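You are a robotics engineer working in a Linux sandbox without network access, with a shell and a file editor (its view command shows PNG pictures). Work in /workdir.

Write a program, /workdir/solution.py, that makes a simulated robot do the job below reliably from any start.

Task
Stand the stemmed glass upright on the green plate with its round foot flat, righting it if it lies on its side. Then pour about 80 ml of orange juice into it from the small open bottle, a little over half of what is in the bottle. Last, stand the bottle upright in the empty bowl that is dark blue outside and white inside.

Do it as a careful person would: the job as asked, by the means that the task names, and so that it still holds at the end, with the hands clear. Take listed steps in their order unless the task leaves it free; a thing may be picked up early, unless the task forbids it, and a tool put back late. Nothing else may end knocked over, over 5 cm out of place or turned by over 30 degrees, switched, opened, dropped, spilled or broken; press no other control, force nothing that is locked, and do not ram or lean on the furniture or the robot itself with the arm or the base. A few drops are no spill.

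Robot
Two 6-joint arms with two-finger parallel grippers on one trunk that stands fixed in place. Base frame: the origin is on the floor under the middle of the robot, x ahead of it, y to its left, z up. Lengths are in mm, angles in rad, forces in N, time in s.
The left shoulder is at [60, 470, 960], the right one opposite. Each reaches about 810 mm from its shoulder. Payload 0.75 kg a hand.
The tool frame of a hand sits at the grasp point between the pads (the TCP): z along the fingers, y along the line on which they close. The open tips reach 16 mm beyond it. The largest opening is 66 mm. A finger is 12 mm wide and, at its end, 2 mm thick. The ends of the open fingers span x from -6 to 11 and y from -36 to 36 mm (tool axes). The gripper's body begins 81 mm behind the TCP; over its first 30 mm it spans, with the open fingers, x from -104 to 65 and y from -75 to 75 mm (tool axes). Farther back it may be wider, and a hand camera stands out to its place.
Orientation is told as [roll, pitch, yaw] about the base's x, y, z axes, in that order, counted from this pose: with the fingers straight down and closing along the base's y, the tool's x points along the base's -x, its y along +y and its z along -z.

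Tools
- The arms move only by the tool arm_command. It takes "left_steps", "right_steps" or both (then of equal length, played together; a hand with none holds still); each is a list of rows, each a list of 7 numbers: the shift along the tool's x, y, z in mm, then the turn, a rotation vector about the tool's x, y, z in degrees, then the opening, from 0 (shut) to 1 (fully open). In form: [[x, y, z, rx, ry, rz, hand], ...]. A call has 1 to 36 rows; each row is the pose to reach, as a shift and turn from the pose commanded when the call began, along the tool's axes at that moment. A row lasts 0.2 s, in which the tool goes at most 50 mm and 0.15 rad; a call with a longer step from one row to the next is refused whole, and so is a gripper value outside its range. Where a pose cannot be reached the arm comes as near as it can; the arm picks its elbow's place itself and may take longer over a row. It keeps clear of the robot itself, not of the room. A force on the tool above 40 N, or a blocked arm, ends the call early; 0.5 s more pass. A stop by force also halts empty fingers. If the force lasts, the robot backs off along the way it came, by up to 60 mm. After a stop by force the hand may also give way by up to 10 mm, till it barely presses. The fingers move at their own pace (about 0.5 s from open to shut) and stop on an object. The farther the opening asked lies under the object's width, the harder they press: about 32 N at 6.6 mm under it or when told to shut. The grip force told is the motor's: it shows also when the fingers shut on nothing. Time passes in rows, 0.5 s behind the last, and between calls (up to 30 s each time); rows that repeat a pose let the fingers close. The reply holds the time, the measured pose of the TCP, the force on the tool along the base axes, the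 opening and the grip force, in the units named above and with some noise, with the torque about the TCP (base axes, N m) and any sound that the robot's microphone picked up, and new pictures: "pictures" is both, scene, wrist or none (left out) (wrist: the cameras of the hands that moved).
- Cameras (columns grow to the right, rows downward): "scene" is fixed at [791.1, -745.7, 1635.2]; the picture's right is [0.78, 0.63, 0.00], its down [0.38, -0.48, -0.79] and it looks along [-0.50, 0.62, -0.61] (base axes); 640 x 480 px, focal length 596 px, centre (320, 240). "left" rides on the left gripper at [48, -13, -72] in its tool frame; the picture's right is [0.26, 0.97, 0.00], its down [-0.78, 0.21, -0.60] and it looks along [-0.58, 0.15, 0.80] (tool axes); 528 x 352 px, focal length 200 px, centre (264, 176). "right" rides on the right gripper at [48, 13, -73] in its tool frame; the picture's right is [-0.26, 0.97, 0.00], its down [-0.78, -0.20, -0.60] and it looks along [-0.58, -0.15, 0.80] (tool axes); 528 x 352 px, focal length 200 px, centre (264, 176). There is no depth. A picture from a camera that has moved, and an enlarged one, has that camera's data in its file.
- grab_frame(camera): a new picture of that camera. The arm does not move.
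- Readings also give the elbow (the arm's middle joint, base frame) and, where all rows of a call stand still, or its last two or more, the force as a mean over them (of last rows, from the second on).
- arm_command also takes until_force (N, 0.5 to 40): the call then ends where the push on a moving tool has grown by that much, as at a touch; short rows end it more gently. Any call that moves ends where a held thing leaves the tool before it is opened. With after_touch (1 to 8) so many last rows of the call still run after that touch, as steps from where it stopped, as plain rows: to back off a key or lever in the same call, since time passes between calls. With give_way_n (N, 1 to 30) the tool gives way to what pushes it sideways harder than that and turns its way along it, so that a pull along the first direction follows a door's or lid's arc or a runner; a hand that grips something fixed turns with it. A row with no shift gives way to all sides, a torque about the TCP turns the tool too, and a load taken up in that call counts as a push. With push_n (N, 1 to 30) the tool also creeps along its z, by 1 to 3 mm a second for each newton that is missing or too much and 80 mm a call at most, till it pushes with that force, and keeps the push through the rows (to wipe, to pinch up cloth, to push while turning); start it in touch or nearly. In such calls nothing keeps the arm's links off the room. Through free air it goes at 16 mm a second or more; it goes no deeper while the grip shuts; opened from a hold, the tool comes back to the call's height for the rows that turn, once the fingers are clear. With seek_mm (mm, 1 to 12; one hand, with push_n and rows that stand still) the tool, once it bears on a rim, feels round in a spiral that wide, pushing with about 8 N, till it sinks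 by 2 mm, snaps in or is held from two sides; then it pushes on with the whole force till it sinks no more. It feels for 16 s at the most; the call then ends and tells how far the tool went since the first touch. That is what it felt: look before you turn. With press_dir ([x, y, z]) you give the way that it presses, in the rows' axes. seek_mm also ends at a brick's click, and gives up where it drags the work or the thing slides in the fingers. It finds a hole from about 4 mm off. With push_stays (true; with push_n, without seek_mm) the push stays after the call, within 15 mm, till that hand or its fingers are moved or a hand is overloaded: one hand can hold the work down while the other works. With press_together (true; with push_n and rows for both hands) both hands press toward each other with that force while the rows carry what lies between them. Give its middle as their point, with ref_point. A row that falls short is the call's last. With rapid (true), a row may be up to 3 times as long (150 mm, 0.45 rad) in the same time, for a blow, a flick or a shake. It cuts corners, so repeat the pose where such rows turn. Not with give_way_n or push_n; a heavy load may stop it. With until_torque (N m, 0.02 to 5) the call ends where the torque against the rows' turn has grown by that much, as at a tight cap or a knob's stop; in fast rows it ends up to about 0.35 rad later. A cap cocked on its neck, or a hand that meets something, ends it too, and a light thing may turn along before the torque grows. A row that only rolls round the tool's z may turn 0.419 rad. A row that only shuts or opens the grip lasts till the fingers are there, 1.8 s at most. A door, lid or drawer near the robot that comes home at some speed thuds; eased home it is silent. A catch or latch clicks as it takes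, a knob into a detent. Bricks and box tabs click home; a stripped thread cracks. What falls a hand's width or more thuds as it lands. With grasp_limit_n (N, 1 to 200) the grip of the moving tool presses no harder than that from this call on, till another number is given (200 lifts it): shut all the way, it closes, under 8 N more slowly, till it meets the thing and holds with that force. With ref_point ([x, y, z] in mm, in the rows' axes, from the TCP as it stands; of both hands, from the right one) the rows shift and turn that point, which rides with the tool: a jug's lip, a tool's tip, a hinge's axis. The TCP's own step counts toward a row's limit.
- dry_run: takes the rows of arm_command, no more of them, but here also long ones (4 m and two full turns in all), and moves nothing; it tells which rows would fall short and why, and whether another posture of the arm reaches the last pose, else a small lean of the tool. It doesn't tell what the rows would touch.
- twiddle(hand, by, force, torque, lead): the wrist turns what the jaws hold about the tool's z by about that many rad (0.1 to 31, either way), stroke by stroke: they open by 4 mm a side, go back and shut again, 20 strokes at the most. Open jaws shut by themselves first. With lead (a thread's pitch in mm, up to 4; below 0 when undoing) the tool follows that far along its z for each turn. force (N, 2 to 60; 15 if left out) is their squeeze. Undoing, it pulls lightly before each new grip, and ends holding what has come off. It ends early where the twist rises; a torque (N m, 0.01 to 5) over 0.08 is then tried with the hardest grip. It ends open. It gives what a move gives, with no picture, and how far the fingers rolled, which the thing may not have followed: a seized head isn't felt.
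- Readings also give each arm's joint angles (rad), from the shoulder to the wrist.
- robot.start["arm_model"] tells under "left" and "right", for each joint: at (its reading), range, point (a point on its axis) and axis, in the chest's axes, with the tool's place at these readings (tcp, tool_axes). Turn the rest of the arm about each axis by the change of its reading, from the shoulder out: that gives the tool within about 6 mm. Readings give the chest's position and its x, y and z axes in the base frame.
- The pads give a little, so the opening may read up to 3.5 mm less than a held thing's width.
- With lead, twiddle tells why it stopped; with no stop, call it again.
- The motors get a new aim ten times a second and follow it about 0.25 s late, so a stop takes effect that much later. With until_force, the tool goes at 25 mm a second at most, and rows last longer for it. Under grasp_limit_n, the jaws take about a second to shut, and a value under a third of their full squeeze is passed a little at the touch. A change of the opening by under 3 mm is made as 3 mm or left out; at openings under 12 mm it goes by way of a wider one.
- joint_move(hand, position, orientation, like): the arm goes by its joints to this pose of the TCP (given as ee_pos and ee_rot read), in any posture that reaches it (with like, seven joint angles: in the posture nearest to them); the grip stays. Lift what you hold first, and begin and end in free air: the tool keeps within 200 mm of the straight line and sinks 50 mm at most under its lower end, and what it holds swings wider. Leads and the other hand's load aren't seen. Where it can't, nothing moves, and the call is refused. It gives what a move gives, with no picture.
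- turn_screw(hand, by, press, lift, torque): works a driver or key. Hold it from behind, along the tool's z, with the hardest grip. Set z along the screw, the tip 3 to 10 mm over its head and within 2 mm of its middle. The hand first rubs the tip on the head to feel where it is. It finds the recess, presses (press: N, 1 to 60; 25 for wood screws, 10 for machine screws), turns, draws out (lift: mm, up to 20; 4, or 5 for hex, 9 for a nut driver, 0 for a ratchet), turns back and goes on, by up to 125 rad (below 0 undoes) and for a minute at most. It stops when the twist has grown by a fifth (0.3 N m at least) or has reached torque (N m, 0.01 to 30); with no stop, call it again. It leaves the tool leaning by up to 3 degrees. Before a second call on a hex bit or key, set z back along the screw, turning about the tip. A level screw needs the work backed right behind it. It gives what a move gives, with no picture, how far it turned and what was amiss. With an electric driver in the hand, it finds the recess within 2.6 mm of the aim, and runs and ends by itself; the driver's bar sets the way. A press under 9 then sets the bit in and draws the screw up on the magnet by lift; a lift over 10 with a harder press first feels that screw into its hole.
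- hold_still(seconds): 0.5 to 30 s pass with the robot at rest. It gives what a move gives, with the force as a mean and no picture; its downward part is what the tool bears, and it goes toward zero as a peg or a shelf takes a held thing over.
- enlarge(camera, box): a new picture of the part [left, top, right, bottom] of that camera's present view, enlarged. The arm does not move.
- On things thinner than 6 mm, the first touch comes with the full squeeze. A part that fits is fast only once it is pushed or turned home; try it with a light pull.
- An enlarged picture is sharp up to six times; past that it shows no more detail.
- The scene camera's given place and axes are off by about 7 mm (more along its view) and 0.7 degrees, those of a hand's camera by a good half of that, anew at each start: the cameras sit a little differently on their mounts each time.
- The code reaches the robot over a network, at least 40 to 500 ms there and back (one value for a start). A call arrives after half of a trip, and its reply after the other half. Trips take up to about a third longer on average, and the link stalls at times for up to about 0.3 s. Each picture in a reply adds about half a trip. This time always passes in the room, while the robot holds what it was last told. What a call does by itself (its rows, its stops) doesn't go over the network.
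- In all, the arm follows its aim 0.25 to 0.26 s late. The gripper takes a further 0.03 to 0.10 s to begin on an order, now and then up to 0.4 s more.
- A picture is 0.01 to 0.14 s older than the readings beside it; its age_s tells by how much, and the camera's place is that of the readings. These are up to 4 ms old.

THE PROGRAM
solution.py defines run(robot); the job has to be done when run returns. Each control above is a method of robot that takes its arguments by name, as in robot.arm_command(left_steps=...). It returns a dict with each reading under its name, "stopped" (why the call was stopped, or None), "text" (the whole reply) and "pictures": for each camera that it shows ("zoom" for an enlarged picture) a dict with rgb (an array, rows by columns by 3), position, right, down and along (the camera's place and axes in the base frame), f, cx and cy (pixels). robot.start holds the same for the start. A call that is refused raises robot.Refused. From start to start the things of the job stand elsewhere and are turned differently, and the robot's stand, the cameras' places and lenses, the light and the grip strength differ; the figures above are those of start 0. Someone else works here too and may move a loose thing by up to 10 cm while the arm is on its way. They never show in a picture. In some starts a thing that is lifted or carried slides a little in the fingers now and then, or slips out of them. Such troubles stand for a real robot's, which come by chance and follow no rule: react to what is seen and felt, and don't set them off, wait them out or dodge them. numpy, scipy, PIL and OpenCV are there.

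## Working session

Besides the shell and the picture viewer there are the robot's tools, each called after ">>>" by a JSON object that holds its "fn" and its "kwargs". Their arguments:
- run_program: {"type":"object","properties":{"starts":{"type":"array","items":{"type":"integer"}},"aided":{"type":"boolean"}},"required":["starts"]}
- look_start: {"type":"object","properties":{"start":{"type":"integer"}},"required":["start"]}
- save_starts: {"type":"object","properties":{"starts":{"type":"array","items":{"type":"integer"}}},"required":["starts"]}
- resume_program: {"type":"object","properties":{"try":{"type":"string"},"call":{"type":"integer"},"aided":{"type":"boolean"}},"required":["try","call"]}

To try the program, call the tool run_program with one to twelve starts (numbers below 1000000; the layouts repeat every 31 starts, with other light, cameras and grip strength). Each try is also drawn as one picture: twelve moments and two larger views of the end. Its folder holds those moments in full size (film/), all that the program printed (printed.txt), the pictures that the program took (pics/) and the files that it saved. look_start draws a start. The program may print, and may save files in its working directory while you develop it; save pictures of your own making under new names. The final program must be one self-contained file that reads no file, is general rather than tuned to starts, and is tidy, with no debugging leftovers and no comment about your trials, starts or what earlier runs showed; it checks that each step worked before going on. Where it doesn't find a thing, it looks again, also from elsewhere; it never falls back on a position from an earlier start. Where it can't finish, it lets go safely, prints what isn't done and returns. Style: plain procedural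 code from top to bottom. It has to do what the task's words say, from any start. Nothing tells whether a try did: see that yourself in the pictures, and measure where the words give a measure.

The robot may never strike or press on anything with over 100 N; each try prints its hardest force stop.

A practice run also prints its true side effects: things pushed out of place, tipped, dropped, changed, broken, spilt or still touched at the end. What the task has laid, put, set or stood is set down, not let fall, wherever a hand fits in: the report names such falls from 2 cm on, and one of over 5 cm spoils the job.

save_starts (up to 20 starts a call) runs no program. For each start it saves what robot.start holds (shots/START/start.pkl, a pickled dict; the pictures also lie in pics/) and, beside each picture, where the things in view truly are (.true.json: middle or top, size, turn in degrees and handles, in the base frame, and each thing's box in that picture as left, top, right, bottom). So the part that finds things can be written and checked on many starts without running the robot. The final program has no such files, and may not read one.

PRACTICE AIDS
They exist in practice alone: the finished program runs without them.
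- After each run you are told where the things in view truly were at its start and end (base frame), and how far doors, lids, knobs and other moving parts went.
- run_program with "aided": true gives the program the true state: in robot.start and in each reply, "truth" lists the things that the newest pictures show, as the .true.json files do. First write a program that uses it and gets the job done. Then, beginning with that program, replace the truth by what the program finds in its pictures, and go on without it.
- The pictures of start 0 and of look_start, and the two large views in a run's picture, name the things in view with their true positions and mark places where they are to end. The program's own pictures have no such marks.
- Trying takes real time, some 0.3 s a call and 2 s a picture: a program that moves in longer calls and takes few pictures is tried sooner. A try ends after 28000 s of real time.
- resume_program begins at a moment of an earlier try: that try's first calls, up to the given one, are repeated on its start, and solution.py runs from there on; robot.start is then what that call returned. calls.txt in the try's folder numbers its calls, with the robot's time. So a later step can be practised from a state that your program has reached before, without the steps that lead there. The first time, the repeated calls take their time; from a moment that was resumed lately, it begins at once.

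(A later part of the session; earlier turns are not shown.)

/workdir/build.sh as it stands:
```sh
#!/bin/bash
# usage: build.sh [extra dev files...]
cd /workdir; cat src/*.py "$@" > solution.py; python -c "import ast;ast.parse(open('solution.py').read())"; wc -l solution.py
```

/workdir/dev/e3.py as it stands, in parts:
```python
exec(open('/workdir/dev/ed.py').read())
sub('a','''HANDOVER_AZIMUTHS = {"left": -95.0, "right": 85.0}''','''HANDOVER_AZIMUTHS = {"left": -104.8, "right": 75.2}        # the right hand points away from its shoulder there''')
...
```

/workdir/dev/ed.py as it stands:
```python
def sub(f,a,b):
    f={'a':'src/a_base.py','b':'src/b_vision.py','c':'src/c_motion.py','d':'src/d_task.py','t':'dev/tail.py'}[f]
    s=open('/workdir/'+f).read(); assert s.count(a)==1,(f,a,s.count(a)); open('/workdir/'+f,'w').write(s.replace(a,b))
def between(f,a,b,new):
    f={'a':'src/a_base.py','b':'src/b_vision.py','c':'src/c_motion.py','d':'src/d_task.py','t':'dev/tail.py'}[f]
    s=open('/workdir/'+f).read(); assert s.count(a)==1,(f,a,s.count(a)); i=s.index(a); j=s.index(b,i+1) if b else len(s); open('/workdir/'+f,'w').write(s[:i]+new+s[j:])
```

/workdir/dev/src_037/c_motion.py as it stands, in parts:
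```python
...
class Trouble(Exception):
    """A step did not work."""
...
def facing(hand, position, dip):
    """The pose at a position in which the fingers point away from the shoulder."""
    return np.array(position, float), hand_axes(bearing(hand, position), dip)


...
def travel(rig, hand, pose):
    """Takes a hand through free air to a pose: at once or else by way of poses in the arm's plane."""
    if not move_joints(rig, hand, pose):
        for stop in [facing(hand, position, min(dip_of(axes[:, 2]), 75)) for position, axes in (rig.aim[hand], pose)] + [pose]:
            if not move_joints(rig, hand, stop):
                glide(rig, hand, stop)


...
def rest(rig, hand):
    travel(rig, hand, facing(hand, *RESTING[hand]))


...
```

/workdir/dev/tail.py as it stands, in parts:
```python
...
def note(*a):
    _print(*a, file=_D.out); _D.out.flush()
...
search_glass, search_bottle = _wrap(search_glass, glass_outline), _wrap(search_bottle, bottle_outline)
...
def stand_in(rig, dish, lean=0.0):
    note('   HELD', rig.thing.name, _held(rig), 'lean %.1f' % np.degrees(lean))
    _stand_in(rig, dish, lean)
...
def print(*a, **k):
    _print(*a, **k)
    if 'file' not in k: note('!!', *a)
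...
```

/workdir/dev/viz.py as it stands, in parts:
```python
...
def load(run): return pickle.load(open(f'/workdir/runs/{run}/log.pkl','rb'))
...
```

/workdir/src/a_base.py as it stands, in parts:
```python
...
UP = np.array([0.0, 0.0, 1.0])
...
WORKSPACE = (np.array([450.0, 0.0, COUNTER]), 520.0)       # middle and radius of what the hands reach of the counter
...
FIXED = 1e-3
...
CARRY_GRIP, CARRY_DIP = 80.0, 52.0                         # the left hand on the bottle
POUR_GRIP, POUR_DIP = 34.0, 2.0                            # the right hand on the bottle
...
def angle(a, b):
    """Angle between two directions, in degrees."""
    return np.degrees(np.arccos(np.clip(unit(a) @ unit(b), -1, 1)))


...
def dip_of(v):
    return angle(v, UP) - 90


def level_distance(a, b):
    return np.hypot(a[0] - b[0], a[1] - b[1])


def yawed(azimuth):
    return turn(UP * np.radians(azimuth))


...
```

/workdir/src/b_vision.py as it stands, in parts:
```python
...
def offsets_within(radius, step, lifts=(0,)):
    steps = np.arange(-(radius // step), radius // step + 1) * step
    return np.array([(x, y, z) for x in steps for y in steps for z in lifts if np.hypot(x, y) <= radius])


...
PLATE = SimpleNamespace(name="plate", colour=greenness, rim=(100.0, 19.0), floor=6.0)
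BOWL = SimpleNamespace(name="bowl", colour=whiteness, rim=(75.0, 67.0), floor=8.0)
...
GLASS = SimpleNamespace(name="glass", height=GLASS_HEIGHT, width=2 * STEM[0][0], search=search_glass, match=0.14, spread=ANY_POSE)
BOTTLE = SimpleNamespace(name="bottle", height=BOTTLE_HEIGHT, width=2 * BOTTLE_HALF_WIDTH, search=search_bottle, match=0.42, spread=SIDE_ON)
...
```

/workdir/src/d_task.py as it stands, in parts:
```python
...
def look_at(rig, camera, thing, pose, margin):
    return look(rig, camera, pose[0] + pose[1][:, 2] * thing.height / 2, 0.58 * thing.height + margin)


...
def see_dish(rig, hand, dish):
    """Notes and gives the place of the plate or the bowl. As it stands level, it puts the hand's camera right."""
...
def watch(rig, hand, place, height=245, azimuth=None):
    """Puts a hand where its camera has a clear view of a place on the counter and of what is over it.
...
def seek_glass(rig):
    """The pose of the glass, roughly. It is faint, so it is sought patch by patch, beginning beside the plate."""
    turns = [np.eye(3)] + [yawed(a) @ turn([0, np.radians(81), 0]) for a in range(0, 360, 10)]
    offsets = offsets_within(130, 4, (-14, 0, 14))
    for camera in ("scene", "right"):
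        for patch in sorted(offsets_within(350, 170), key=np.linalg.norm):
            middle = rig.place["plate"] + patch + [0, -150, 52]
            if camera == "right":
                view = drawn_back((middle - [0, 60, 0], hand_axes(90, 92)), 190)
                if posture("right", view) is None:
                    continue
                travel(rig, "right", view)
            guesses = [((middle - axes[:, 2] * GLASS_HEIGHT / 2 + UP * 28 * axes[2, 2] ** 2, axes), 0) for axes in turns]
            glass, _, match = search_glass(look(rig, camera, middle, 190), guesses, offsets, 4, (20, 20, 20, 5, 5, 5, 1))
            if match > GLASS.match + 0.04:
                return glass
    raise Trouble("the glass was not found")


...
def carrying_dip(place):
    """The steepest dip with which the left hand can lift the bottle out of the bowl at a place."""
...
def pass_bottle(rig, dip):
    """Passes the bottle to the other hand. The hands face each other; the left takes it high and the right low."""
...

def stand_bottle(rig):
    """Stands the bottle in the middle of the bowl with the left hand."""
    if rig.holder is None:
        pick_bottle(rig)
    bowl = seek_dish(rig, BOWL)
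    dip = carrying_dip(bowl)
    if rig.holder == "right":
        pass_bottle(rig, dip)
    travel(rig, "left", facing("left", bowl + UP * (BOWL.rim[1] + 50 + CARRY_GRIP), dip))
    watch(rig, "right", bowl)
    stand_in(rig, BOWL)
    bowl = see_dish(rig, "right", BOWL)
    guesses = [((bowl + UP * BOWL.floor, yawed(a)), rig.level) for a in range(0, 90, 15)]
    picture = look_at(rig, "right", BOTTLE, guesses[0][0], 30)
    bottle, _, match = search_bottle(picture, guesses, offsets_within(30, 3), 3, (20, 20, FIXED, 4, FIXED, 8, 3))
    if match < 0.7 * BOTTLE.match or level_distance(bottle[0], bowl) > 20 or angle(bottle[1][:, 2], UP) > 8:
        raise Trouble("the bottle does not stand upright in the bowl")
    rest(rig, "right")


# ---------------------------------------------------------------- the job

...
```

```bash
cd /workdir && sed -n '/INJECTED/,$p' runs/039_start5/dbg.txt | cut -c1-330 | head -48; echo ......; sed -n '/INJECT glass/,/pick_bottle/p' runs/039_start5/dbg.txt | grep -v "^#" | cut -c1-200
```

```text
!! While standing the bottle in the bowl: INJECTED bottle not upright.
   v145 seek_bottle<pick_bottle search bottle [ 546.1 -396.7  897.9] tilt 1.9 az -156 yaw 0.2 level 28.0 m 0.27 (0.7s) off [  28. -405.  -10.]
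   v146 seek_bottle<pick_bottle search bottle [ 550.3 -304.9  930.6] tilt 1.7 az -159 yaw 12.2 level 28.0 m 0.30 (0.7s) off [  32. -313.   23.]
   v147 seek_bottle<pick_bottle search bottle [ 569.4 -344.6  874.3] tilt 0.3 az -159 yaw 7.1 level 28.0 m 0.30 (0.7s) off [  53. -352.  -34.]
   v148 seek_bottle<pick_bottle search bottle [521.6   2.2 900.1] tilt 0.4 az -68 yaw 42.2 level 28.0 m 0.54 (0.7s) off [ 6. -5. -8.]
#380 594.4 move_joints<pick_bottle l at [ 436.    94.  1049.6] err [-3.8  2.1 -9.1] [1. 1. 0.] F [-11.   8.  -3.] w 65.9 0.0 q4,5 0.10 0.50  
   v149 pick_bottle<stand_bottle search bottle [551.5 -36.9 890. ] tilt 9.9 az -20 yaw 87.6 level 28.0 m 0.50 (0.9s) off [ 46. -48. -19.]
#383 601.7 take<take_bottle l at [ 550.    35.5 1020. ] err [-25.9  15.4  -6.1] [ 1.2 -0.5  8.8] F [-8.  4.  1.] w 65.9 0.2 q4,5 0.69 1.45  left hand out of reach, approached as far as the arm can: row 11 (row 11: the arm is stretched; short by 5.0 mm and 0.017 rad)
!! While standing the bottle in the bowl: the left arm did not get through: out of reach.
#385 604.1 withdraw<recover l at [ 550.6   35.  1012.7] err [  0.6  -0.5 -20.6] [ 0.3  0.3 -0.2] F [ 1.  3. -3.] w 65.9 0.0 q4,5 0.69 1.47  left hand out of reach, approached as far as the arm can: row 1 (row 1: the arm is stretched; short by 7.0 mm and 0.0 rad)
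!! While drawing back, the left arm did not get through: out of reach.
   v150 seek_bottle<pick_bottle search bottle [ 538.9 -374.7  919.7] tilt 3.5 az -148 yaw 89.2 level 28.0 m 0.26 (0.7s) off [  19. -383.   12.]
   v151 seek_bottle<pick_bottle search bottle [ 569.  -348.1  870.3] tilt 1.8 az 25 yaw 6.0 level 28.0 m 0.29 (0.7s) off [  55. -353.  -38.]
   v152 seek_bottle<pick_bottle search bottle [ 571.6 -351.6  871.5] tilt 1.0 az -158 yaw 10.5 level 28.0 m 0.28 (0.7s) off [  55. -358.  -36.]
   v153 seek_bottle<pick_bottle search bottle [519.4   6.8 909.3] tilt 0.3 az -121 yaw 42.4 level 28.0 m 0.43 (0.7s) off [3. 0. 1.]
#391 610.5 move_joints<watch l at [ 394.3  288.8 1135.1] err [ 4.1 -1.8 -9.9] [ 0.6  1.6 -0.3] F [13. -3.  8.] w 65.9 0.0 q4,5 0.42 1.28  
   v154 seek_bottle<pick_bottle search bottle [538.6 -13.4 915.3] tilt 1.1 az -86 yaw 31.9 level 28.0 m 0.43 (0.6s) off [ 23. -22.   7.]
   v155 seek_bottle<pick_bottle search bottle [539.  -14.5 916.5] tilt 3.4 az 135 yaw 25.4 level 28.0 m 0.44 (0.6s) off [ 20. -19.   8.]
   v156 seek_bottle<pick_bottle search bottle [ 391.7 -117.2  908.5] tilt 3.0 az -144 yaw 0.7 level 28.0 m 0.24 (0.6s) off [-127. -126.    0.]
   v157 seek_bottle<pick_bottle search bottle [609.3 228.4 879.9] tilt 6.4 az -82 yaw 55.9 level 28.0 m 0.25 (0.6s) off [ 94. 214. -29.]
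#398 618.3 move_joints<rest l at [ 233.6  297.6 1167.2] err [ 3.6 -2.4 -2.8] [ 0.3  0.3 -0.3] F [ 7. -4.  7.] w 65.9 0.1 q4,5 0.01 1.42  
#399 620.9 move_joints<watch r at [ 361.9 -372.8 1139.8] err [-1.3 -0.5 -5.2] [-0.2  0.4 -0. ] F [-7.  2. -9.] w 65.9 0.0 q4,5 0.46 1.33  
   v158 seek_bottle<pick_bottle search bottle [ 702.4 -183.1  890.5] tilt 3.3 az 133 yaw 68.4 level 28.0 m 0.36 (0.5s) off [ 184. -187.  -18.]
   v159 seek_bottle<pick_bottle search bottle [ 586.6 -134.3  920. ] tilt 6.9 az -140 yaw 55.9 level 28.0 m 0.34 (0.5s) off [  65. -146.   12.]
   v160 seek_bottle<pick_bottle search bottle [ 572.5 -169.9  927.6] tilt 4.0 az -159 yaw 8.0 level 28.0 m 0.30 (0.5s) off [  52. -178.   19.]
   v161 seek_bottle<pick_bottle search bottle [ 596.7 -122.5  911.1] tilt 6.1 az -119 yaw 32.5 level 28.0 m 0.33 (0.5s) off [  77. -135.    3.]
#406 629.6 move_joints<rest r at [ 232.2 -259.  1165.6] err [ 2.2  1.  -4.4] [-0.8  0.8 -0.2] F [5. 6. 6.] w 65.9 0.1 q4,5 0.01 -0.21  
#407 631.8 move_joints<watch l at [ 320.3  477.5 1145. ] err [-0.1  0.5  0. ] [ 0.5 -0.  -0.1] F [ 1. -2.  4.] w 65.9 0.1 q4,5 0.51 1.45  
   v162 seek_bottle<pick_bottle search bottle [676.1 458.9 911.3] tilt 3.6 az 178 yaw 87.4 level 28.0 m 0.27 (0.5s) off [156. 452.   3.]
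   v163 seek_bottle<pick_bottle search bottle [390.5 -19.4 870.2] tilt 1.6 az -112 yaw 9.9 level 28.0 m 0.22 (0.5s) off [-126.  -28.  -38.]
   v164 seek_bottle<pick_bottle search bottle [413.4 467.6 899.8] tilt 1.9 az -154 yaw 8.9 level 28.0 m 0.13 (0.6s) off [-104.  460.   -8.]
   v165 seek_bottle<pick_bottle search bottle [ 381.5 -143.8  900.1] tilt 5.2 az -80 yaw 1.6 level 28.0 m 0.17 (0.5s) off [-133. -157.   -8.]
#414 640.2 move_joints<rest l at [ 231.3  299.5 1161.1] err [ 1.3 -0.5 -8.9] [1.4 1.6 0.3] F [ 2.  0. -4.] w 65.9 0.1 q4,5 0.00 1.43  
#415 642.9 move_joints<watch r at [ 295.7 -534.  1140.2] err [-1.2  0.6 -4.8] [ 0.2  0.6 -0.1] F [-3.  5. -9.] w 65.9 0.1 q4,5 0.53 1.49  
   v166 seek_bottle<pick_bottle search bottle [627.7 334.1 910.6] tilt 10.3 az -132 yaw 64.9 level 28.0 m 0.33 (0.5s) off [104. 319.   2.]
   v167 seek_bottle<pick_bottle search bottle [668.4 426.1 894.2] tilt 13.5 az 50 yaw 87.7 level 28.0 m 0.48 (0.6s) off [162. 431. -16.]
#420 650.5 move_joints<rest r at [ 232.1 -258.6 1165.7] err [ 2.1  1.4 -4.3] [-0.7  0.9 -0.4] F [4. 6. 6.] w 65.9 0.0 q4,5 0.09 -0.21  
#421 652.3 move_joints<pick_bottle l at [ 595.1  461.6 1081.3] err [-3.  -0.9 -9. ] [ 0.4  1.6 -0.1] F [-17.  -2.  -6.] w 65.9 0.1 q4,5 0.20 1.18  
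   v168 pick_bottle<stand_bottle search bottle [714.  428.8 867.2] tilt 3.1 az 3 yaw 13.3 level 28.0 m 0.32 (0.7s) off [201. 422. -41.]
!! While standing the bottle in the bowl: the bottle is not where it was.
#425 659.6 withdraw<recover l at [ 597.5  461.9 1089.7] err [-0.6 -0.6 -8.6] [ 0.3  1.1 -0.2] F [-19.  -1.  -9.] w 65.9 0.0 q4,5 0.20 1.20  
#426 662.9 glide_in_reach<withdraw l at [ 545.9  481.7 1200.3] err [  6.7  -0.7 -18.7] [ 0.2  2.4 -0.2] F [ -6.  -2. -12.] w 65.9 0.0 q4,5 0.22 1.59  
#427 664.9 move_joints<rest l at [ 232.6  298.9 1166.2] err [ 2.6 -1.1 -3.8] [0.7 0.9 0.5] F [ 6. -4. 11.] w 65.9 0.0 q4,5 0.00 1.43  
   v169 seek_bottle<pick_bottle search bottle [ 547.2 -399.   894.3] tilt 2.0 az -147 yaw 88.3 level 28.0 m 0.27 (0.6s) off [  29. -407.  -14.]
   v170 seek_bottle<pick_bottle search bottle [ 567.9 -343.3  876.1] tilt 0.1 az 34 yaw 7.4 level 28.0 m 0.29 (0.6s) off [  52. -350.  -32.]
   v171 seek_bottle<pick_bottle search bottle [ 566.9 -342.1  877.8] tilt 0.3 az 31 yaw 7.3 level 28.0 m 0.29 (0.7s) off [  51. -349.  -30.]
   v172 seek_bottle<pick_bottle search bottle [522.1   3.  900.2] tilt 0.4 az -69 yaw 40.6 level 28.0 m 0.54 (0.6s) off [ 6. -4. -8.]
#433 670.1 move_joints<pick_bottle l at [ 438.3   97.  1049. ] err [-4.4  1.9 -9.6] [1.2 1.  0.2] F [-12.   9.  -2.] w 65.9 0.1 q4,5 0.17 0.51  
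......
INJECT glass_on_plate false True
!! While standing the glass on the plate: the glass does not stand flat on the plate.
   v20 seek_dish<stand_glass dish plate [ 517.  -255.7  904.4] tilt 0.5 az 150 yaw 0.0 level 0.0 m 0.00 (0.5s) off [3. 1. 4.]
   v21 glass_on_plate<glass_on_plate dish plate [ 524.6 -263.4  913.2] tilt 2.0 az 134 yaw 0.0 level 0.0 m 0.00 (0.5s) off [10. -6. 13.]
   v22 glass_on_plate<glass_on_plate search glass [ 528.6 -265.7  904.6] tilt 0.6 az 38 yaw 0.0 level 72.0 m 0.32 (0.5s) off [14. -9. -1.]
INJECT glass_on_plate false True
   v23 seek_glass<pick_glass search glass [ 506.6 -236.9  918.9] tilt 78.4 az -61 yaw 29.9 level 0.0 m 0.22 (2.0s) off [ 28. -47. -49.]
   v24 pick_glass<stand_glass search glass [ 526.6 -250.6  975.4] tilt 80.9 az -64 yaw 58.5 level 72.0 m 0.01 (0.9s) off [ 44. -62.   4.]
!! While standing the glass on the plate: the glass is not where it was.
   v25 seek_dish<stand_glass dish plate [ 517.  -255.6  904.4] tilt 0.4 az 153 yaw 0.0 level 0.0 m 0.00 (0.4s) off [3. 1. 4.]
   v26 glass_on_plate<glass_on_plate dish plate [ 525.9 -260.3  905.4] tilt 1.2 az 144 yaw 0.0 level 0.0 m 0.00 (0.1s) off [12. -3.  5.]
   v27 glass_on_plate<glass_on_plate search glass [ 527.1 -259.   907.1] tilt 0.2 az -29 yaw 90.0 level 72.0 m 0.32 (0.5s) off [11. -1.  1.]
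   v28 seek_bottle<pick_bottle search bottle [376.8 171.2 893.7] tilt 0.1 az -141 yaw 88.0 level 69.7 m 0.59 (0.8s) off [ 3. -3. -6.]
INJECT glass_on_plate false True
!! While standing the glass on the plate: the glass no longer stands on the plate.
   v70 seek_dish<stand_glass dish plate [ 516.8 -255.   905.4] tilt 0.6 az 156 yaw 0.0 level 0.0 m 0.00 (0.4s) off [3. 2. 5.]
   v71 glass_on_plate<glass_on_plate dish plate [ 524.8 -263.1  913.4] tilt 2.0 az 134 yaw 0.0 level 0.0 m 0.00 (0.4s) off [11. -6. 13.]
   v72 glass_on_plate<glass_on_plate search glass [ 528.5 -265.8  905.2] tilt 1.2 az -27 yaw 90.0 level 44.6 m 0.32 (0.5s) off [14. -9. -1.]
INJECT askew
   v73 note_slide<note_slide search bottle [ 200.8   58.7 1037.4] tilt 1.0 az -74 yaw 74.5 level 45.1 m 1.08 (0.3s) off [-2.  3. -3.]
   SLIDE False tcp in thing [ 5.1  0.  41.4] dip 14.0 -> seen [ 4.9  0.2 42.2] dip 16.3
   v74 pass_bottle<serve_juice search bottle [ 207.3   51.7 1043. ] tilt 1.1 az 92 yaw 75.6 level 44.6 m 0.94 (0.7s) off [ 4. -2.  3.]
   v75 take<take_bottle search bottle [ 205.4   51.  1042.5] tilt 1.1 az 92 yaw 76.4 level 44.6 m 0.90 (0.5s) off [ 2. -4.  1.]
   v76 take<take_bottle search bottle [ 204.2   51.4 1042.2] tilt 1.1 az 100 yaw 76.0 level 44.6 m 0.86 (0.4s) off [ 1. -3.  1.]
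   OPEN v77 juice bottle [203.0, 56.0, 1105.0] tilt 1 plate [514.0, -257.0, 910.0] tilt 0 bowl [515.0, 10.0, 934.0] tilt 0
   SHUT v78 juice bottle [204.0, 55.0, 1104.0] tilt 1 plate [514.0, -257.0, 910.0] tilt 0 bowl [515.0, 10.0, 934.0] tilt 0
   v79 pass_bottle<serve_juice search bottle [ 196.    80.9 1040.6] tilt 2.0 az -36 yaw 71.9 level 44.6 m 1.09 (0.7s) off [-2. 17.  1.]
   v80 take<take_bottle search bottle [ 197.5   77.  1042.1] tilt 2.5 az -38 yaw 67.2 level 44.6 m 1.05 (0.5s) off [-1. 12.  2.]
   v81 take<take_bottle search bottle [ 197.9   73.4 1042.5] tilt 1.0 az -39 yaw 72.1 level 44.6 m 0.92 (0.4s) off [-2. 10.  2.]
   OPEN v82 juice bottle [201.0, 63.0, 1105.0] tilt 3 plate [514.0, -257.0, 910.0] tilt 0 bowl [515.0, 10.0, 934.0] tilt 0
   SHUT v83 juice bottle [202.0, 63.0, 1105.0] tilt 3 plate [514.0, -257.0, 910.0] tilt 0 bowl [515.0, 10.0, 934.0] tilt 0
   v84 note_slide<note_slide search bottle [ 197.1   67.7 1037.6] tilt 2.1 az -66 yaw 68.6 level 43.3 m 0.82 (0.3s) off [-6.  3. -2.]
   SLIDE True tcp in thing [ 1.1  0.  33.3] dip 1.7 -> seen [ 7.7  0.5 37.2] dip 3.0
   v85 glass_on_plate<glass_on_plate dish plate [ 529.6 -258.4  902. ] tilt 0.9 az 157 yaw 0.0 level 0.0 m 0.00 (0.4s) off [15. -1.  2.]
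   v86 glass_on_plate<glass_on_plate search glass [ 533.4 -267.2  903.1] tilt 1.3 az -106 yaw 90.0 level 44.6 m 0.24 (0.4s) off [ 17. -11.  -3.]
   v87 steer<pour dish plate [ 529.4 -258.6  899.8] tilt 0.0 az 61 yaw 0.0 level 0.0 m 0.00 (0.4s) off [15. -2. -0.]
   v88 steer<pour search bottle [ 429.5 -239.3 1111.2] tilt 1.0 az 73 yaw 34.2 level 44.7 m 0.90 (1.8s) off [15. -6. -1.]
   v89 steer<pour dish plate [ 529.2 -258.5  899.6] tilt 0.1 az -65 yaw 0.0 level 0.0 m 0.00 (0.4s) off [15. -2. -0.]
   v90 steer<pour search bottle [ 412.3 -225.7 1063.4] tilt 1.6 az -124 yaw 42.9 level 44.6 m 0.81 (1.9s) off [14. -5.  0.]
   v91 measure_juice<measure_juice search bottle [ 412.2 -225.6 1063.1] tilt 1.6 az -127 yaw 44.6 level 44.6 m 0.81 (1.3s) off [14. -5.  0.]
   v92 measure_juice<measure_juice search bottle [ 412.2 -225.6 1063.1] tilt 1.6 az -127 yaw 44.6 level 44.6 m 0.81 (1.3s) off [14. -5.  0.]
   POURED 50.3 level 44.6 full 70.8 tcp in thing [ 7.7  0.  37.1] dip 3.0
   v93 note_slide<note_slide search bottle [ 396.7 -216.3 1061.2] tilt 1.8 az -163 yaw 37.7 level 43.3 m 0.99 (0.3s) off [-2.  4. -2.]
   SLIDE False tcp in thing [ 7.7  0.  37.1] dip 3.0 -> seen [ 7.5  0.9 36.8] dip 3.5
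   v94 glass_on_plate<glass_on_plate dish plate [ 529.  -258.6  900.1] tilt 0.0 az -171 yaw 0.0 level 0.0 m 0.00 (0.4s) off [15. -2.  0.]
   v95 glass_on_plate<glass_on_plate search glass [ 532.2 -265.2  904.3] tilt 1.2 az -60 yaw 0.1 level 44.6 m 0.25 (0.4s) off [17. -9. -2.]
INJECT askew
!! While pouring the juice: the bottle has pivoted too far in the fingers.
   v96 note_slide<note_slide search bottle [ 233.6 -259.3 1127.1] tilt 10.0 az -134 yaw 54.0 level 44.5 m 0.70 (0.3s) off [-0.  4. -1.]
   SLIDE False tcp in thing [ 7.7  0.  37.1] dip 3.0 -> seen [ 6.2  1.3 36.6] dip 3.0
   v97 glass_on_plate<glass_on_plate dish plate [ 532.7 -258.4  904.1] tilt 1.0 az 149 yaw 0.0 level 0.0 m 0.00 (0.4s) off [19. -1.  4.]
   v98 glass_on_plate<glass_on_plate search glass [ 536.4 -266.   904.3] tilt 0.5 az -76 yaw 90.0 level 44.6 m 0.30 (0.5s) off [21. -9. -2.]
   v99 steer<pour dish plate [ 532.6 -258.4  899.8] tilt 0.0 az -64 yaw 0.0 level 0.0 m 0.00 (0.4s) off [19. -1. -0.]
   v100 steer<pour search bottle [ 432.5 -237.  1117.6] tilt 0.2 az -142 yaw 37.9 level 44.6 m 0.78 (2.0s) off [18. -5. -0.]
   v101 steer<pour dish plate [ 532.2 -258.3  900.1] tilt 0.1 az 3 yaw 0.0 level 0.0 m 0.00 (0.4s) off [18. -1.  0.]
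   v102 steer<pour search bottle [ 416.4 -227.8 1059.8] tilt 1.5 az -165 yaw 38.6 level 44.7 m 0.73 (2.0s) off [17. -5. -0.]
   v103 measure_juice<measure_juice search bottle [ 416.2 -227.4 1059.5] tilt 1.5 az -165 yaw 38.6 level 44.7 m 0.74 (1.3s) off [18. -5. -1.]
   v104 measure_juice<measure_juice search bottle [ 416.2 -227.4 1059.5] tilt 1.5 az -165 yaw 38.6 level 44.8 m 0.74 (1.3s) off [18. -5. -1.]
   POURED 49.9 level 44.8 full 70.8 tcp in thing [ 7.7  0.  37.1] dip 3.0
   v105 note_slide<note_slide search bottle [ 399.3 -216.5 1058.6] tilt 1.8 az -139 yaw 39.0 level 45.0 m 1.06 (0.3s) off [ 1.  5. -0.]
   SLIDE False tcp in thing [ 7.7  0.  37.1] dip 3.0 -> seen [ 6.9  1.1 36.7] dip 4.2
   v106 glass_on_plate<glass_on_plate dish plate [ 532.3 -258.3  900.3] tilt 0.0 az -152 yaw 0.0 level 0.0 m 0.00 (0.4s) off [18. -1.  0.]
   v107 glass_on_plate<glass_on_plate search glass [ 535.3 -263.7  905. ] tilt 0.9 az -59 yaw 0.0 level 44.8 m 0.32 (0.4s) off [20. -7. -1.]
   TIPPED v108 read 81.3 true 82 mouth-glass [ 6.6  6.9 52.9]
   v109 measure_juice<measure_juice search bottle [ 419.4 -223.5 1051.3] tilt 0.6 az -179 yaw 38.8 level 44.5 m 0.72 (1.4s) off [18. -3.  0.]
   v110 measure_juice<measure_juice search bottle [ 419.4 -223.5 1051.3] tilt 0.6 az -179 yaw 38.8 level 44.6 m 0.72 (1.4s) off [18. -3.  0.]
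   POURED 50.3 level 44.6 full 70.8 tcp in thing [ 7.7  0.  37.1] dip 3.0
   v111 note_slide<note_slide search bottle [ 401.4 -214.5 1049.1] tilt 0.8 az -109 yaw 39.0 level 45.1 m 1.09 (0.4s) off [ 0.  5. -2.]
   SLIDE False tcp in thing [ 7.7  0.  37.1] dip 3.0 -> seen [ 7.   1.1 36.9] dip 4.1
   v112 glass_on_plate<glass_on_plate dish plate [ 532.9 -258.2  899.7] tilt 0.0 az -23 yaw 0.0 level 0.0 m 0.00 (0.4s) off [19. -1. -0.]
   v113 glass_on_plate<glass_on_plate search glass [ 536.1 -263.7  905.1] tilt 0.8 az -55 yaw 0.0 level 44.6 m 0.30 (0.5s) off [21. -7. -1.]
   TIPPED v114 read 85.4 true 86 mouth-glass [ 4.5  5.3 46.3]
   v115 measure_juice<measure_juice search bottle [ 419.5 -223.1 1049.6] tilt 0.7 az 147 yaw 38.3 level 35.7 m 0.68 (1.2s) off [17. -4. -0.]
   v116 measure_juice<measure_juice search bottle [ 419.5 -223.1 1049.6] tilt 0.7 az 147 yaw 38.3 level 35.6 m 0.68 (1.3s) off [17. -4. -0.]
   POURED 67.6 level 35.6 full 70.8 tcp in thing [ 7.7  0.  37.1] dip 3.0
   v117 note_slide<note_slide search bottle [ 402.  -213.8 1047.9] tilt 0.6 az -137 yaw 38.8 level 36.0 m 1.07 (0.3s) off [ 1.  5. -2.]
   SLIDE False tcp in thing [ 7.7  0.  37.1] dip 3.0 -> seen [ 7.   1.1 36.8] dip 4.2
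   v118 glass_on_plate<glass_on_plate dish plate [ 532.7 -257.7  899.7] tilt 0.1 az -97 yaw 90.0 level 0.0 m 0.00 (0.4s) off [19. -1. -0.]
   v119 glass_on_plate<glass_on_plate search glass [ 536.5 -265.   904.7] tilt 0.3 az -47 yaw 0.0 level 35.6 m 0.28 (0.5s) off [21. -7. -1.]
   TIPPED v120 read 87.9 true 88 mouth-glass [ 3.8  7.1 41.5]
   v121 measure_juice<measure_juice search bottle [ 418.2 -223.1 1050.2] tilt 0.3 az 117 yaw 36.9 level 27.9 m 0.65 (1.3s) off [17. -3.  0.]
   v122 measure_juice<measure_juice search bottle [ 418.2 -223.1 1050.2] tilt 0.3 az 117 yaw 36.9 level 28.0 m 0.65 (1.3s) off [17. -3.  0.]
   POURED 82.2 level 28.0 full 70.8 tcp in thing [ 7.7  0.  37.1] dip 3.0
   v123 note_slide<note_slide search bottle [ 401.4 -214.3 1048. ] tilt 0.6 az -110 yaw 38.9 level 28.3 m 1.07 (0.3s) off [ 0.  5. -2.]
   SLIDE False tcp in thing [ 7.7  0.  37.1] dip 3.0 -> seen [ 6.9  1.1 36.8] dip 4.2
   v124 glass_on_plate<glass_on_plate dish plate [ 532.  -258.2  899.9] tilt 0.1 az 82 yaw 90.0 level 0.0 m 0.00 (0.4s) off [18. -1. -0.]
   v125 glass_on_plate<glass_on_plate search glass [ 535.4 -264.7  905.1] tilt 0.6 az -40 yaw 0.0 level 28.0 m 0.28 (0.5s) off [20. -7. -1.]
   v126 seek_dish<stand_bottle dish bowl [516.7  12.2 906.1] tilt 0.3 az -92 yaw 90.0 level 0.0 m 0.00 (0.4s) off [2. 2. 6.]
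   v127 note_slide<note_slide search bottle [ 202.5   58.5 1039.4] tilt 0.3 az 63 yaw 76.8 level 28.4 m 0.92 (0.3s) off [-2.  4. -3.]
   SLIDE False tcp in thing [ 7.7  0.  37.1] dip 3.0 -> seen [ 7.   1.3 36.9] dip 4.0
   v128 pass_bottle<stand_bottle search bottle [ 208.9   53.6 1042.6] tilt 1.2 az 93 yaw 79.3 level 28.0 m 0.90 (0.8s) off [ 4. -1.  1.]
   v129 take<take_bottle search bottle [ 207.5   52.8 1043.4] tilt 1.2 az 110 yaw 79.2 level 28.0 m 0.94 (0.6s) off [ 2. -2.  0.]
   v130 take<take_bottle search bottle [ 205.8   53.6 1043.9] tilt 1.3 az 117 yaw 79.3 level 28.0 m 0.75 (0.4s) off [ 0. -1.  1.]
   OPEN v131 juice bottle [205.0, 57.0, 1107.0] tilt 0 plate [514.0, -257.0, 910.0] tilt 0 bowl [515.0, 10.0, 934.0] tilt 0
   SHUT v132 juice bottle [206.0, 56.0, 1106.0] tilt 1 plate [514.0, -257.0, 910.0] tilt 0 bowl [515.0, 10.0, 934.0] tilt 0
   HELD bottle tcp in thing [ 2.1  0.  79. ] dip 42.9 lean 0.0
   v133 steer<stand_in dish bowl [520.5  12.5 893.6] tilt 0.5 az 174 yaw 0.0 level 0.0 m 0.00 (0.5s) off [ 5.  2. -6.]
   v134 steer<stand_in search bottle [ 514.5   15.8 1006.1] tilt 4.3 az -47 yaw 43.7 level 28.0 m 0.88 (0.8s) off [-0. -4.  4.]
   v135 steer<stand_in dish bowl [520.6  12.1 900. ] tilt 0.1 az 106 yaw 90.0 level 0.0 m 0.00 (0.5s) off [ 6.  2. -0.]
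   v136 steer<stand_in search bottle [526.   11.  982.8] tilt 2.5 az 140 yaw 42.9 level 28.0 m 0.73 (0.7s) off [ 1. -3.  4.]
   v137 steer<stand_in dish bowl [521.5  12.9 899.3] tilt 0.5 az -136 yaw 89.9 level 0.0 m 0.00 (0.2s) off [ 6.  3. -1.]
   v138 steer<stand_in search bottle [524.1  17.5 934.1] tilt 1.5 az -44 yaw 45.3 level 28.0 m 0.65 (0.8s) off [ 6.  1. -1.]
   v139 steer<stand_in dish bowl [521.6  13.  900.3] tilt 0.1 az -90 yaw 0.0 level 0.0 m 0.00 (0.2s) off [7. 3. 0.]
   v140 steer<stand_in search bottle [524.4  15.2 937.3] tilt 0.4 az 125 yaw 40.9 level 28.0 m 0.65 (0.8s) off [ 9.  5. -4.]
   ABOVE v141 juice bottle [512.0, 10.0, 994.0] tilt 2 plate [514.0, -257.0, 910.0] tilt 0 bowl [515.0, 10.0, 934.0] tilt 0
   DOWN v142 juice bottle [514.0, 9.0, 973.0] tilt 2 plate [514.0, -257.0, 910.0] tilt 0 bowl [515.0, 10.0, 934.0] tilt 0
   touch -3.4 aim [-1.1  0.4  2.9]
   v143 stand_bottle<stand_bottle dish bowl [520.3  12.4 900.4] tilt 0.4 az 69 yaw 90.0 level 0.0 m 0.00 (0.2s) off [5. 3. 0.]
   v144 stand_bottle<stand_bottle search bottle [520.2   8.2 908. ] tilt 0.5 az -45 yaw 46.2 level 25.8 m 0.55 (0.6s) off [ 5.  1. -0.]
!! While standing the bottle in the bowl: INJECTED bottle not upright.
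   v145 seek_bottle<pick_bottle search bottle [ 546.1 -396.7  897.9] tilt 1.9 az -156 yaw 0.2 level 28.0 m 0.27 (0.7s) off [  28. -405.  -10.]
```

```bash
cd /workdir && python - <<'EOF'
import glob,json
seen={}
for f in sorted(glob.glob('shots/*/pics/*scene*.true.json')+glob.glob('shots/*/*scene*.true.json')):
    s=int(f.split('/')[1]); d=json.load(open(f))
    d=d if isinstance(d,list) else d.get('things',d)
    for t in d:
        if t['name']=='coupe glass': seen.setdefault(s%31,(s,t['centre'],t.get('tilt'),t.get('yaw')))
for k in sorted(seen): print(k,seen[k])
EOF
grep -h "v[0-9]* stand_glass search glass" runs/03[3-9]*/dbg.txt | cut -c1-140
```

```text
0 (0, [467.0, -332.0, 948.0], 84, -160.0)
1 (1, [474.0, -345.0, 957.0], 77, -126.0)
2 (2, [517.0, -382.0, 948.0], 84, -160.0)
3 (3, [522.0, -370.0, 952.0], 81, -138.0)
4 (35, [486.0, -342.0, 957.0], 76, -58.0)
5 (36, [481.0, -444.0, 948.0], 84, -44.0)
6 (37, [480.0, -309.0, 952.0], 81, -90.0)
7 (38, [467.0, -332.0, 948.0], 84, -160.0)
8 (8, [467.0, -332.0, 948.0], 84, -160.0)
9 (9, [417.0, -382.0, 948.0], 84, -160.0)
10 (10, [534.0, -397.0, 957.0], 76, -60.0)
11 (11, [456.0, -419.0, 951.0], 81, -160.0)
12 (12, [534.0, -363.0, 952.0], 81, -60.0)
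13 (13, [429.0, -367.0, 952.0], 81, -114.0)
14 (14, [501.0, -350.0, 958.0], 76, -23.0)
16 (16, [417.0, -382.0, 948.0], 84, -160.0)
17 (17, [417.0, -382.0, 948.0], 84, -160.0)
18 (18, [471.0, -340.0, 957.0], 77, -132.0)
19 (19, [488.0, -338.0, 956.0], 77, -49.0)
20 (20, [421.0, -356.0, 951.0], 81, -143.0)
21 (21, [481.0, -440.0, 957.0], 77, -108.0)
22 (22, [417.0, -382.0, 948.0], 84, -160.0)
23 (23, [430.0, -394.0, 957.0], 76, -72.0)
24 (24, [524.0, -362.0, 952.0], 81, -116.0)
25 (1234, [517.0, -382.0, 948.0], 84, -160.0)
26 (26, [473.0, -342.0, 956.0], 77, -133.0)
27 (27, [417.0, -382.0, 948.0], 84, -160.0)
28 (28, [467.0, -332.0, 948.0], 84, -160.0)
29 (29, [477.0, -335.0, 948.0], 84, -132.0)
30 (30, [467.0, -332.0, 948.0], 84, -160.0)
   v10 stand_glass search glass [ 611.  -306.3  953.3] tilt 11.2 az 56 yaw 23.2 level 72.0 m 0.09 (2.0s) off [ 68. -70. -11.]
   v13 stand_glass search glass [ 576.9 -243.3  990.8] tilt 17.8 az -75 yaw 23.7 level 72.0 m 0.12 (1.9s) off [ 39. -39.  11.]
   v16 stand_glass search glass [ 553.9 -303.2  959.1] tilt 15.7 az -7 yaw 25.1 level 72.0 m 0.10 (1.9s) off [ 22. -85. -20.]
   v19 stand_glass search glass [ 592.3 -209.2 1000.9] tilt 17.5 az -68 yaw 23.9 level 72.0 m 0.07 (2.0s) off [52. -4. 22.]
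   v9 stand_glass search glass [ 437.  -187.7  982. ] tilt 4.9 az -30 yaw 37.5 level 72.0 m 0.28 (2.1s) off [ 5.  1. -1.]
   v9 stand_glass search glass [ 474.8 -163.1  957.9] tilt 7.9 az 58 yaw 35.9 level 72.0 m 0.25 (2.1s) off [ 0. -2.  1.]
   v9 stand_glass search glass [ 473.  -122.5  963.1] tilt 5.5 az 30 yaw 42.0 level 72.0 m 0.28 (1.9s) off [ 8.  2. -0.]
   v9 stand_glass search glass [ 488.4 -226.2  953. ] tilt 58.7 az 41 yaw 35.3 level 72.0 m 0.08 (1.6s) off [ 44. -41. -25.]
   v12 stand_glass search glass [ 507.1 -150.5 1004.6] tilt 10.4 az 30 yaw 35.9 level 72.0 m 0.10 (1.7s) off [29.  1. 48.]
   v15 stand_glass search glass [ 520.6 -223.6  957.9] tilt 4.9 az 20 yaw 36.2 level 72.0 m 0.14 (1.6s) off [ 35. -76.   4.]
   v18 stand_glass search glass [ 501.7 -231.5  994.8] tilt 7.6 az 115 yaw 35.9 level 72.0 m 0.01 (1.7s) off [  6. -76.  43.]
   v22 stand_glass search glass [ 459.6 -270.6  977.7] tilt 4.9 az -47 yaw 28.5 level 72.0 m 0.16 (1.7s) off [ 2. -1. -1.]
   v29 stand_glass search glass [ 456.5 -270.6  984.8] tilt 4.7 az -56 yaw 28.5 level 72.0 m 0.26 (1.7s) off [ 3.  1. -1.]
   v9 stand_glass search glass [ 439.8 -188.6  988.2] tilt 66.9 az 40 yaw 38.0 level 72.0 m 0.20 (2.4s) off [-0. -1.  0.]
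   v22 stand_glass search glass [ 469.7 -162.7  959.4] tilt 14.1 az 52 yaw 34.7 level 72.0 m 0.32 (2.6s) off [ 0. -1.  2.]
   v9 stand_glass search glass [ 425.5 -284.6  970.5] tilt 5.3 az 34 yaw 28.1 level 72.0 m 0.25 (2.6s) off [-5.  3. -1.]
   v9 stand_glass search glass [ 438.1 -154.7  980.1] tilt 2.3 az -33 yaw 39.2 level 72.0 m 0.30 (2.7s) off [-2. 10.  0.]
   v9 stand_glass search glass [ 479.6 -254.   971.5] tilt 8.0 az -34 yaw 28.6 level 72.0 m 0.28 (2.6s) off [ 14. -27.   3.]
   v9 stand_glass search glass [ 520.4 -246.1  970.5] tilt 2.6 az 27 yaw 25.8 level 72.0 m 0.24 (2.5s) off [2. 1. 0.]
   v9 stand_glass search glass [ 422.7 -193.8  998.3] tilt 60.4 az 38 yaw 37.3 level 72.0 m 0.23 (2.4s) off [ 5. -7. -5.]
   v22 stand_glass search glass [ 452.4 -162.5  971.1] tilt 5.8 az 81 yaw 36.7 level 72.0 m 0.34 (2.7s) off [-3.  1.  3.]
   v9 stand_glass search glass [ 417.4 -182.1  979.6] tilt 4.9 az 97 yaw 39.4 level 72.0 m 0.33 (2.6s) off [ 2.  4. -3.]
   v9 stand_glass search glass [465.8 -97.9 976.5] tilt 1.9 az -24 yaw 41.2 level 72.0 m 0.26 (2.5s) off [-5.  2. -1.]
   v9 stand_glass search glass [ 469.3 -160.6  971.1] tilt 6.8 az 51 yaw 37.6 level 72.0 m 0.27 (2.5s) off [ 0. -2. -1.]
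   v9 stand_glass search glass [ 483.5 -128.4  959.8] tilt 9.1 az -5 yaw 40.1 level 72.0 m 0.23 (2.6s) off [ -3. -10.  -0.]
   v9 stand_glass search glass [ 478.4 -251.6  965.1] tilt 4.9 az 89 yaw 28.1 level 72.0 m 0.24 (2.7s) off [  6. -12.  -1.]
   v9 stand_glass search glass [ 520.9 -247.   971.1] tilt 2.4 az 35 yaw 25.6 level 72.0 m 0.25 (2.6s) off [ 2. -0.  0.]
   v9 stand_glass search glass [466.6 -95.8 974.4] tilt 2.5 az -17 yaw 41.8 level 72.0 m 0.24 (2.9s) off [-4.  2. -1.]
   v9 stand_glass search glass [ 472.8 -257.   968.2] tilt 12.9 az 51 yaw 26.6 level 72.0 m 0.28 (2.5s) off [  8. -12.  -1.]
   v30 stand_glass search glass [ 438.  -284.2  970.7] tilt 36.4 az 39 yaw 23.3 level 72.0 m 0.34 (2.5s) off [ 10. -13.  -1.]
   v9 stand_glass search glass [ 523.5 -280.5  972.4] tilt 4.5 az 13 yaw 23.8 level 72.0 m 0.21 (2.4s) off [10. -9. -1.]
```

```bash
cd /workdir && cat > dev/t54.py <<'EOF'
import glob,pickle,numpy as np
for f in sorted(glob.glob('runs/0*/log.pkl')):
    try: log=pickle.load(open(f,'rb'))
    except Exception as e: continue
    last={}; out=[]; n=0
    for e in log:
        if len(e)!=3 or e[0]=='fit' or not isinstance(e[2],dict): continue
        n+=1
        for t in e[2].get('truth') or []:
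            k=t['name']; c=np.array(t['centre'])
            if k in ('coupe glass','side plate','juice bottle','cereal bowl','bottle cap','tea tin') and k in last and last[k] is not None:
                d=c-last[k]
                if np.hypot(*d[:2])>12 and abs(d[2])<3: out.append('%s %s at #%d %s'%(k,d,n,e[0])); last[k]=None; continue
                if abs(d[2])>=3: last[k]=None; continue
            if k not in last: last[k]=c
    if out: print(f[5:-8],out)
EOF
python dev/t54.py; ls runs | wc -l; ls runs | sed 's/.*start//' | sort -n | uniq -c | awk '{printf "%s:%s ",$2,$1}'
```

```text
033_start10 ['side plate [-1. 12.  0.] at #84 touch_down<touch_down']
97
0:11 1:8 2:9 3:7 4:6 5:5 6:3 7:3 8:6 9:2 10:3 11:2 12:2 13:3 14:2 16:2 17:1 18:1 19:4 20:2 21:1 22:1 23:3 24:2 25:2 26:1 27:1 28:2 29:1 30:1 
```

```bash
cd /workdir && cat > dev/e4.py <<'EOF'
exec(open('/workdir/dev/ed.py').read())
between('d','def stand_bottle(rig):','# ---------------------------------------------------------------- the job','''def bottle_in_bowl(rig):
    """Whether the right camera sees the bottle standing upright on the bowl's floor."""
    bowl = see_dish(rig, "right", BOWL)
    guesses = [((bowl + UP * BOWL.floor, yawed(a)), rig.level) for a in range(0, 90, 15)]
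    picture = look_at(rig, "right", BOTTLE, guesses[0][0], 30)
    bottle, _, match = search_bottle(picture, guesses, offsets_within(30, 3), 3, (20, 20, FIXED, 4, FIXED, 8, 3))
    return match > 0.7 * BOTTLE.match and level_distance(bottle[0], bowl) < 20 and angle(bottle[1][:, 2], UP) < 8


def stand_bottle(rig):
    """Stands the bottle in the middle of the bowl with the left hand. Once let go, it is only looked at."""
    bowl = seek_dish(rig, BOWL)
    if rig.holder is None:
        watch(rig, "right", bowl)
    else:
        dip = carrying_dip(bowl)
        if rig.holder == "left" and dip_of(rig.held[1][:, 2]) > dip + 8:
            pass_bottle(rig, POUR_DIP)
        if rig.holder == "right":
            pass_bottle(rig, dip)
        travel(rig, "left", facing("left", bowl + UP * (BOWL.rim[1] + 50 + CARRY_GRIP), dip))
        watch(rig, "right", bowl)
        stand_in(rig, BOWL)
    if not bottle_in_bowl(rig):
        raise Trouble("the bottle is not seen upright in the bowl")
    rest(rig, "right")


''')
sub('d','''            if match > GLASS.match + 0.04:
''','''            if match > GLASS.match + 0.04 and level_distance(glass[0], WORKSPACE[0]) < WORKSPACE[1]:
''')
EOF
python dev/e4.py; cat > dev/inject.py <<'EOF'
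TRIES = 10
_I = dict(gop=0, g=0, b=0, plate=0, bowl=0, bib=0)
_gop = glass_on_plate
def glass_on_plate(rig):
    r = _gop(rig); _I['gop'] += 1
    if _I['gop'] in (2, 3): note('INJECT glass_on_plate false', r); return False
    return r
_sg = seek_glass
def seek_glass(rig):
    p = _sg(rig); _I['g'] += 1
    return (p[0] + [-50, 75, 0], p[1]) if _I['g'] == 1 else p
_sb = seek_bottle
def seek_bottle(rig):
    p = _sb(rig); _I['b'] += 1
    return (p[0] + [-70, 65, 0], p[1]) if _I['b'] == 1 else p
_sd = seek_dish
def seek_dish(rig, dish):
    p = _sd(rig, dish); _I[dish.name] += 1
    if _I[dish.name] == (2 if dish is PLATE else 1): rig.place[dish.name] = p = p + [-80, 50, 0]
    return p
_bib = bottle_in_bowl
def bottle_in_bowl(rig):
    r = _bib(rig); _I['bib'] += 1
    return r and _I['bib'] > 1
EOF
./build.sh dev/tail.py dev/inject.py
```

```text
1469 solution.py
```

>>> {"fn": "run_program", "kwargs": {"starts": [3,9], "aided": true}}

```text
start 3: the program ran to its end; ended at 801 s after 532 calls; force stops 0; side effects: none; picture: runs/040_start3/film.png
truly, at the start (base frame, mm): coupe glass middle [522.0, -370.0, 952.0], turned -138.0 degrees; side plate middle [551.0, -269.0, 910.0], turned -167.0 degrees; juice bottle middle [531.0, 203.0, 964.0], turned 96.0 degrees; cereal bowl middle [556.0, -11.0, 934.0], turned 72.0 degrees; lid middle [530.0, -530.0, 1007.0], turned -90.0 degrees; tea tin middle [530.0, -530.0, 956.0], turned -90.0 degrees
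truly, at the end (base frame, mm): coupe glass middle [554.0, -275.0, 983.0], turned -157.0 degrees; side plate middle [550.0, -269.0, 910.0], turned -167.0 degrees; juice bottle middle [555.0, -13.0, 972.0], turned 48.0 degrees; cereal bowl middle [556.0, -11.0, 934.0], turned 72.0 degrees; lid middle [530.0, -530.0, 1007.0], turned -90.0 degrees
truly, parts that move: spray rocker turns from 12 (shut) to 0 (open) degrees: 0 at the start, 0 to 0 on the way, 0 at the end; spray head slides from 0 (shut) to 150 (open) mm: -0 at the start, -0 to -0 on the way, -0 at the end; pause button slides from 3 (shut) to 0 (open) mm: -0 at the start, -0 to -0 on the way, -0 at the end; toaster browning dial turns from 0 (shut) to 250 (open) degrees: 100 at the start, 100 to 100 on the way, 100 at the end; strainer knob slides from 0 (shut) to 4 (open) mm: 0 at the start, 0 to 0 on the way, 0 at the end
While standing the glass on the plate: the glass is not where it was.
While standing the glass on the plate: the glass is not where it was.
While pouring the juice: the bottle is not where it was.
While standing the glass on the plate: the glass no longer stands on the plate.
While standing the glass on the plate: the glass no longer stands on the plate.
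While standing the bottle in the bowl: the bowl has been moved.
While standing the bottle in the bowl: the bottle is not seen upright in the bowl.
Done: the glass stands on the plate with about 81 ml in it, the bottle in the bowl.

start 9: the program ran to its end; ended at 643 s after 403 calls; force stops 0; side effects: none; picture: runs/040_start9/film.png
truly, at the start (base frame, mm): coupe glass middle [417.0, -382.0, 948.0], turned -160.0 degrees; side plate middle [427.0, -177.0, 910.0], turned -41.0 degrees; juice bottle middle [347.0, 209.0, 964.0], turned 22.0 degrees; cereal bowl middle [485.0, 81.0, 934.0], turned 173.0 degrees; lid middle [430.0, -530.0, 1007.0], turned -90.0 degrees; tea tin middle [430.0, -530.0, 956.0], turned -90.0 degrees; bottle cap middle [520.0, 240.0, 908.0], turned -90.0 degrees; tea towel middle [433.0, 770.0, 903.0], its own corners [[319.0, 603.0, 901.0], [324.0, 605.0, 903.0], [323.0, 612.0, 904.0], [323.0, 616.0, 906.0]], 27% lying open; slice of bread middle [666.0, 507.0, 926.0]; slice of bread middle [664.0, 510.0, 913.0]; bread plate middle [665.0, 510.0, 910.0], turned -90.0 degrees; sponge middle [675.0, -439.0, 914.0]
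truly, at the end (base frame, mm): coupe glass middle [427.0, -177.0, 983.0], turned -159.0 degrees; side plate middle [427.0, -177.0, 910.0], turned -41.0 degrees; juice bottle middle [489.0, 82.0, 972.0], turned 49.0 degrees; cereal bowl middle [486.0, 81.0, 934.0], turned 171.0 degrees; lid middle [430.0, -530.0, 1007.0], turned -90.0 degrees; bottle cap middle [520.0, 240.0, 908.0], turned -90.0 degrees; tea tin middle [430.0, -530.0, 956.0], turned -90.0 degrees
truly, parts that move: spray head slides from 0 (shut) to 150 (open) mm: -0 at the start, -0 to -0 on the way, -0 at the end; spray rocker turns from 12 (shut) to 0 (open) degrees: 0 at the start, 0 to 0 on the way, 0 at the end; pause button slides from 3 (shut) to 0 (open) mm: -0 at the start, -0 to -0 on the way, -0 at the end
While standing the glass on the plate: the glass is not where it was.
While standing the glass on the plate: the glass no longer stands on the plate.
While standing the bottle in the bowl: the bowl has been moved.
While standing the bottle in the bowl: the bottle is not seen upright in the bowl.
Done: the glass stands on the plate with about 77 ml in it, the bottle in the bowl.
```

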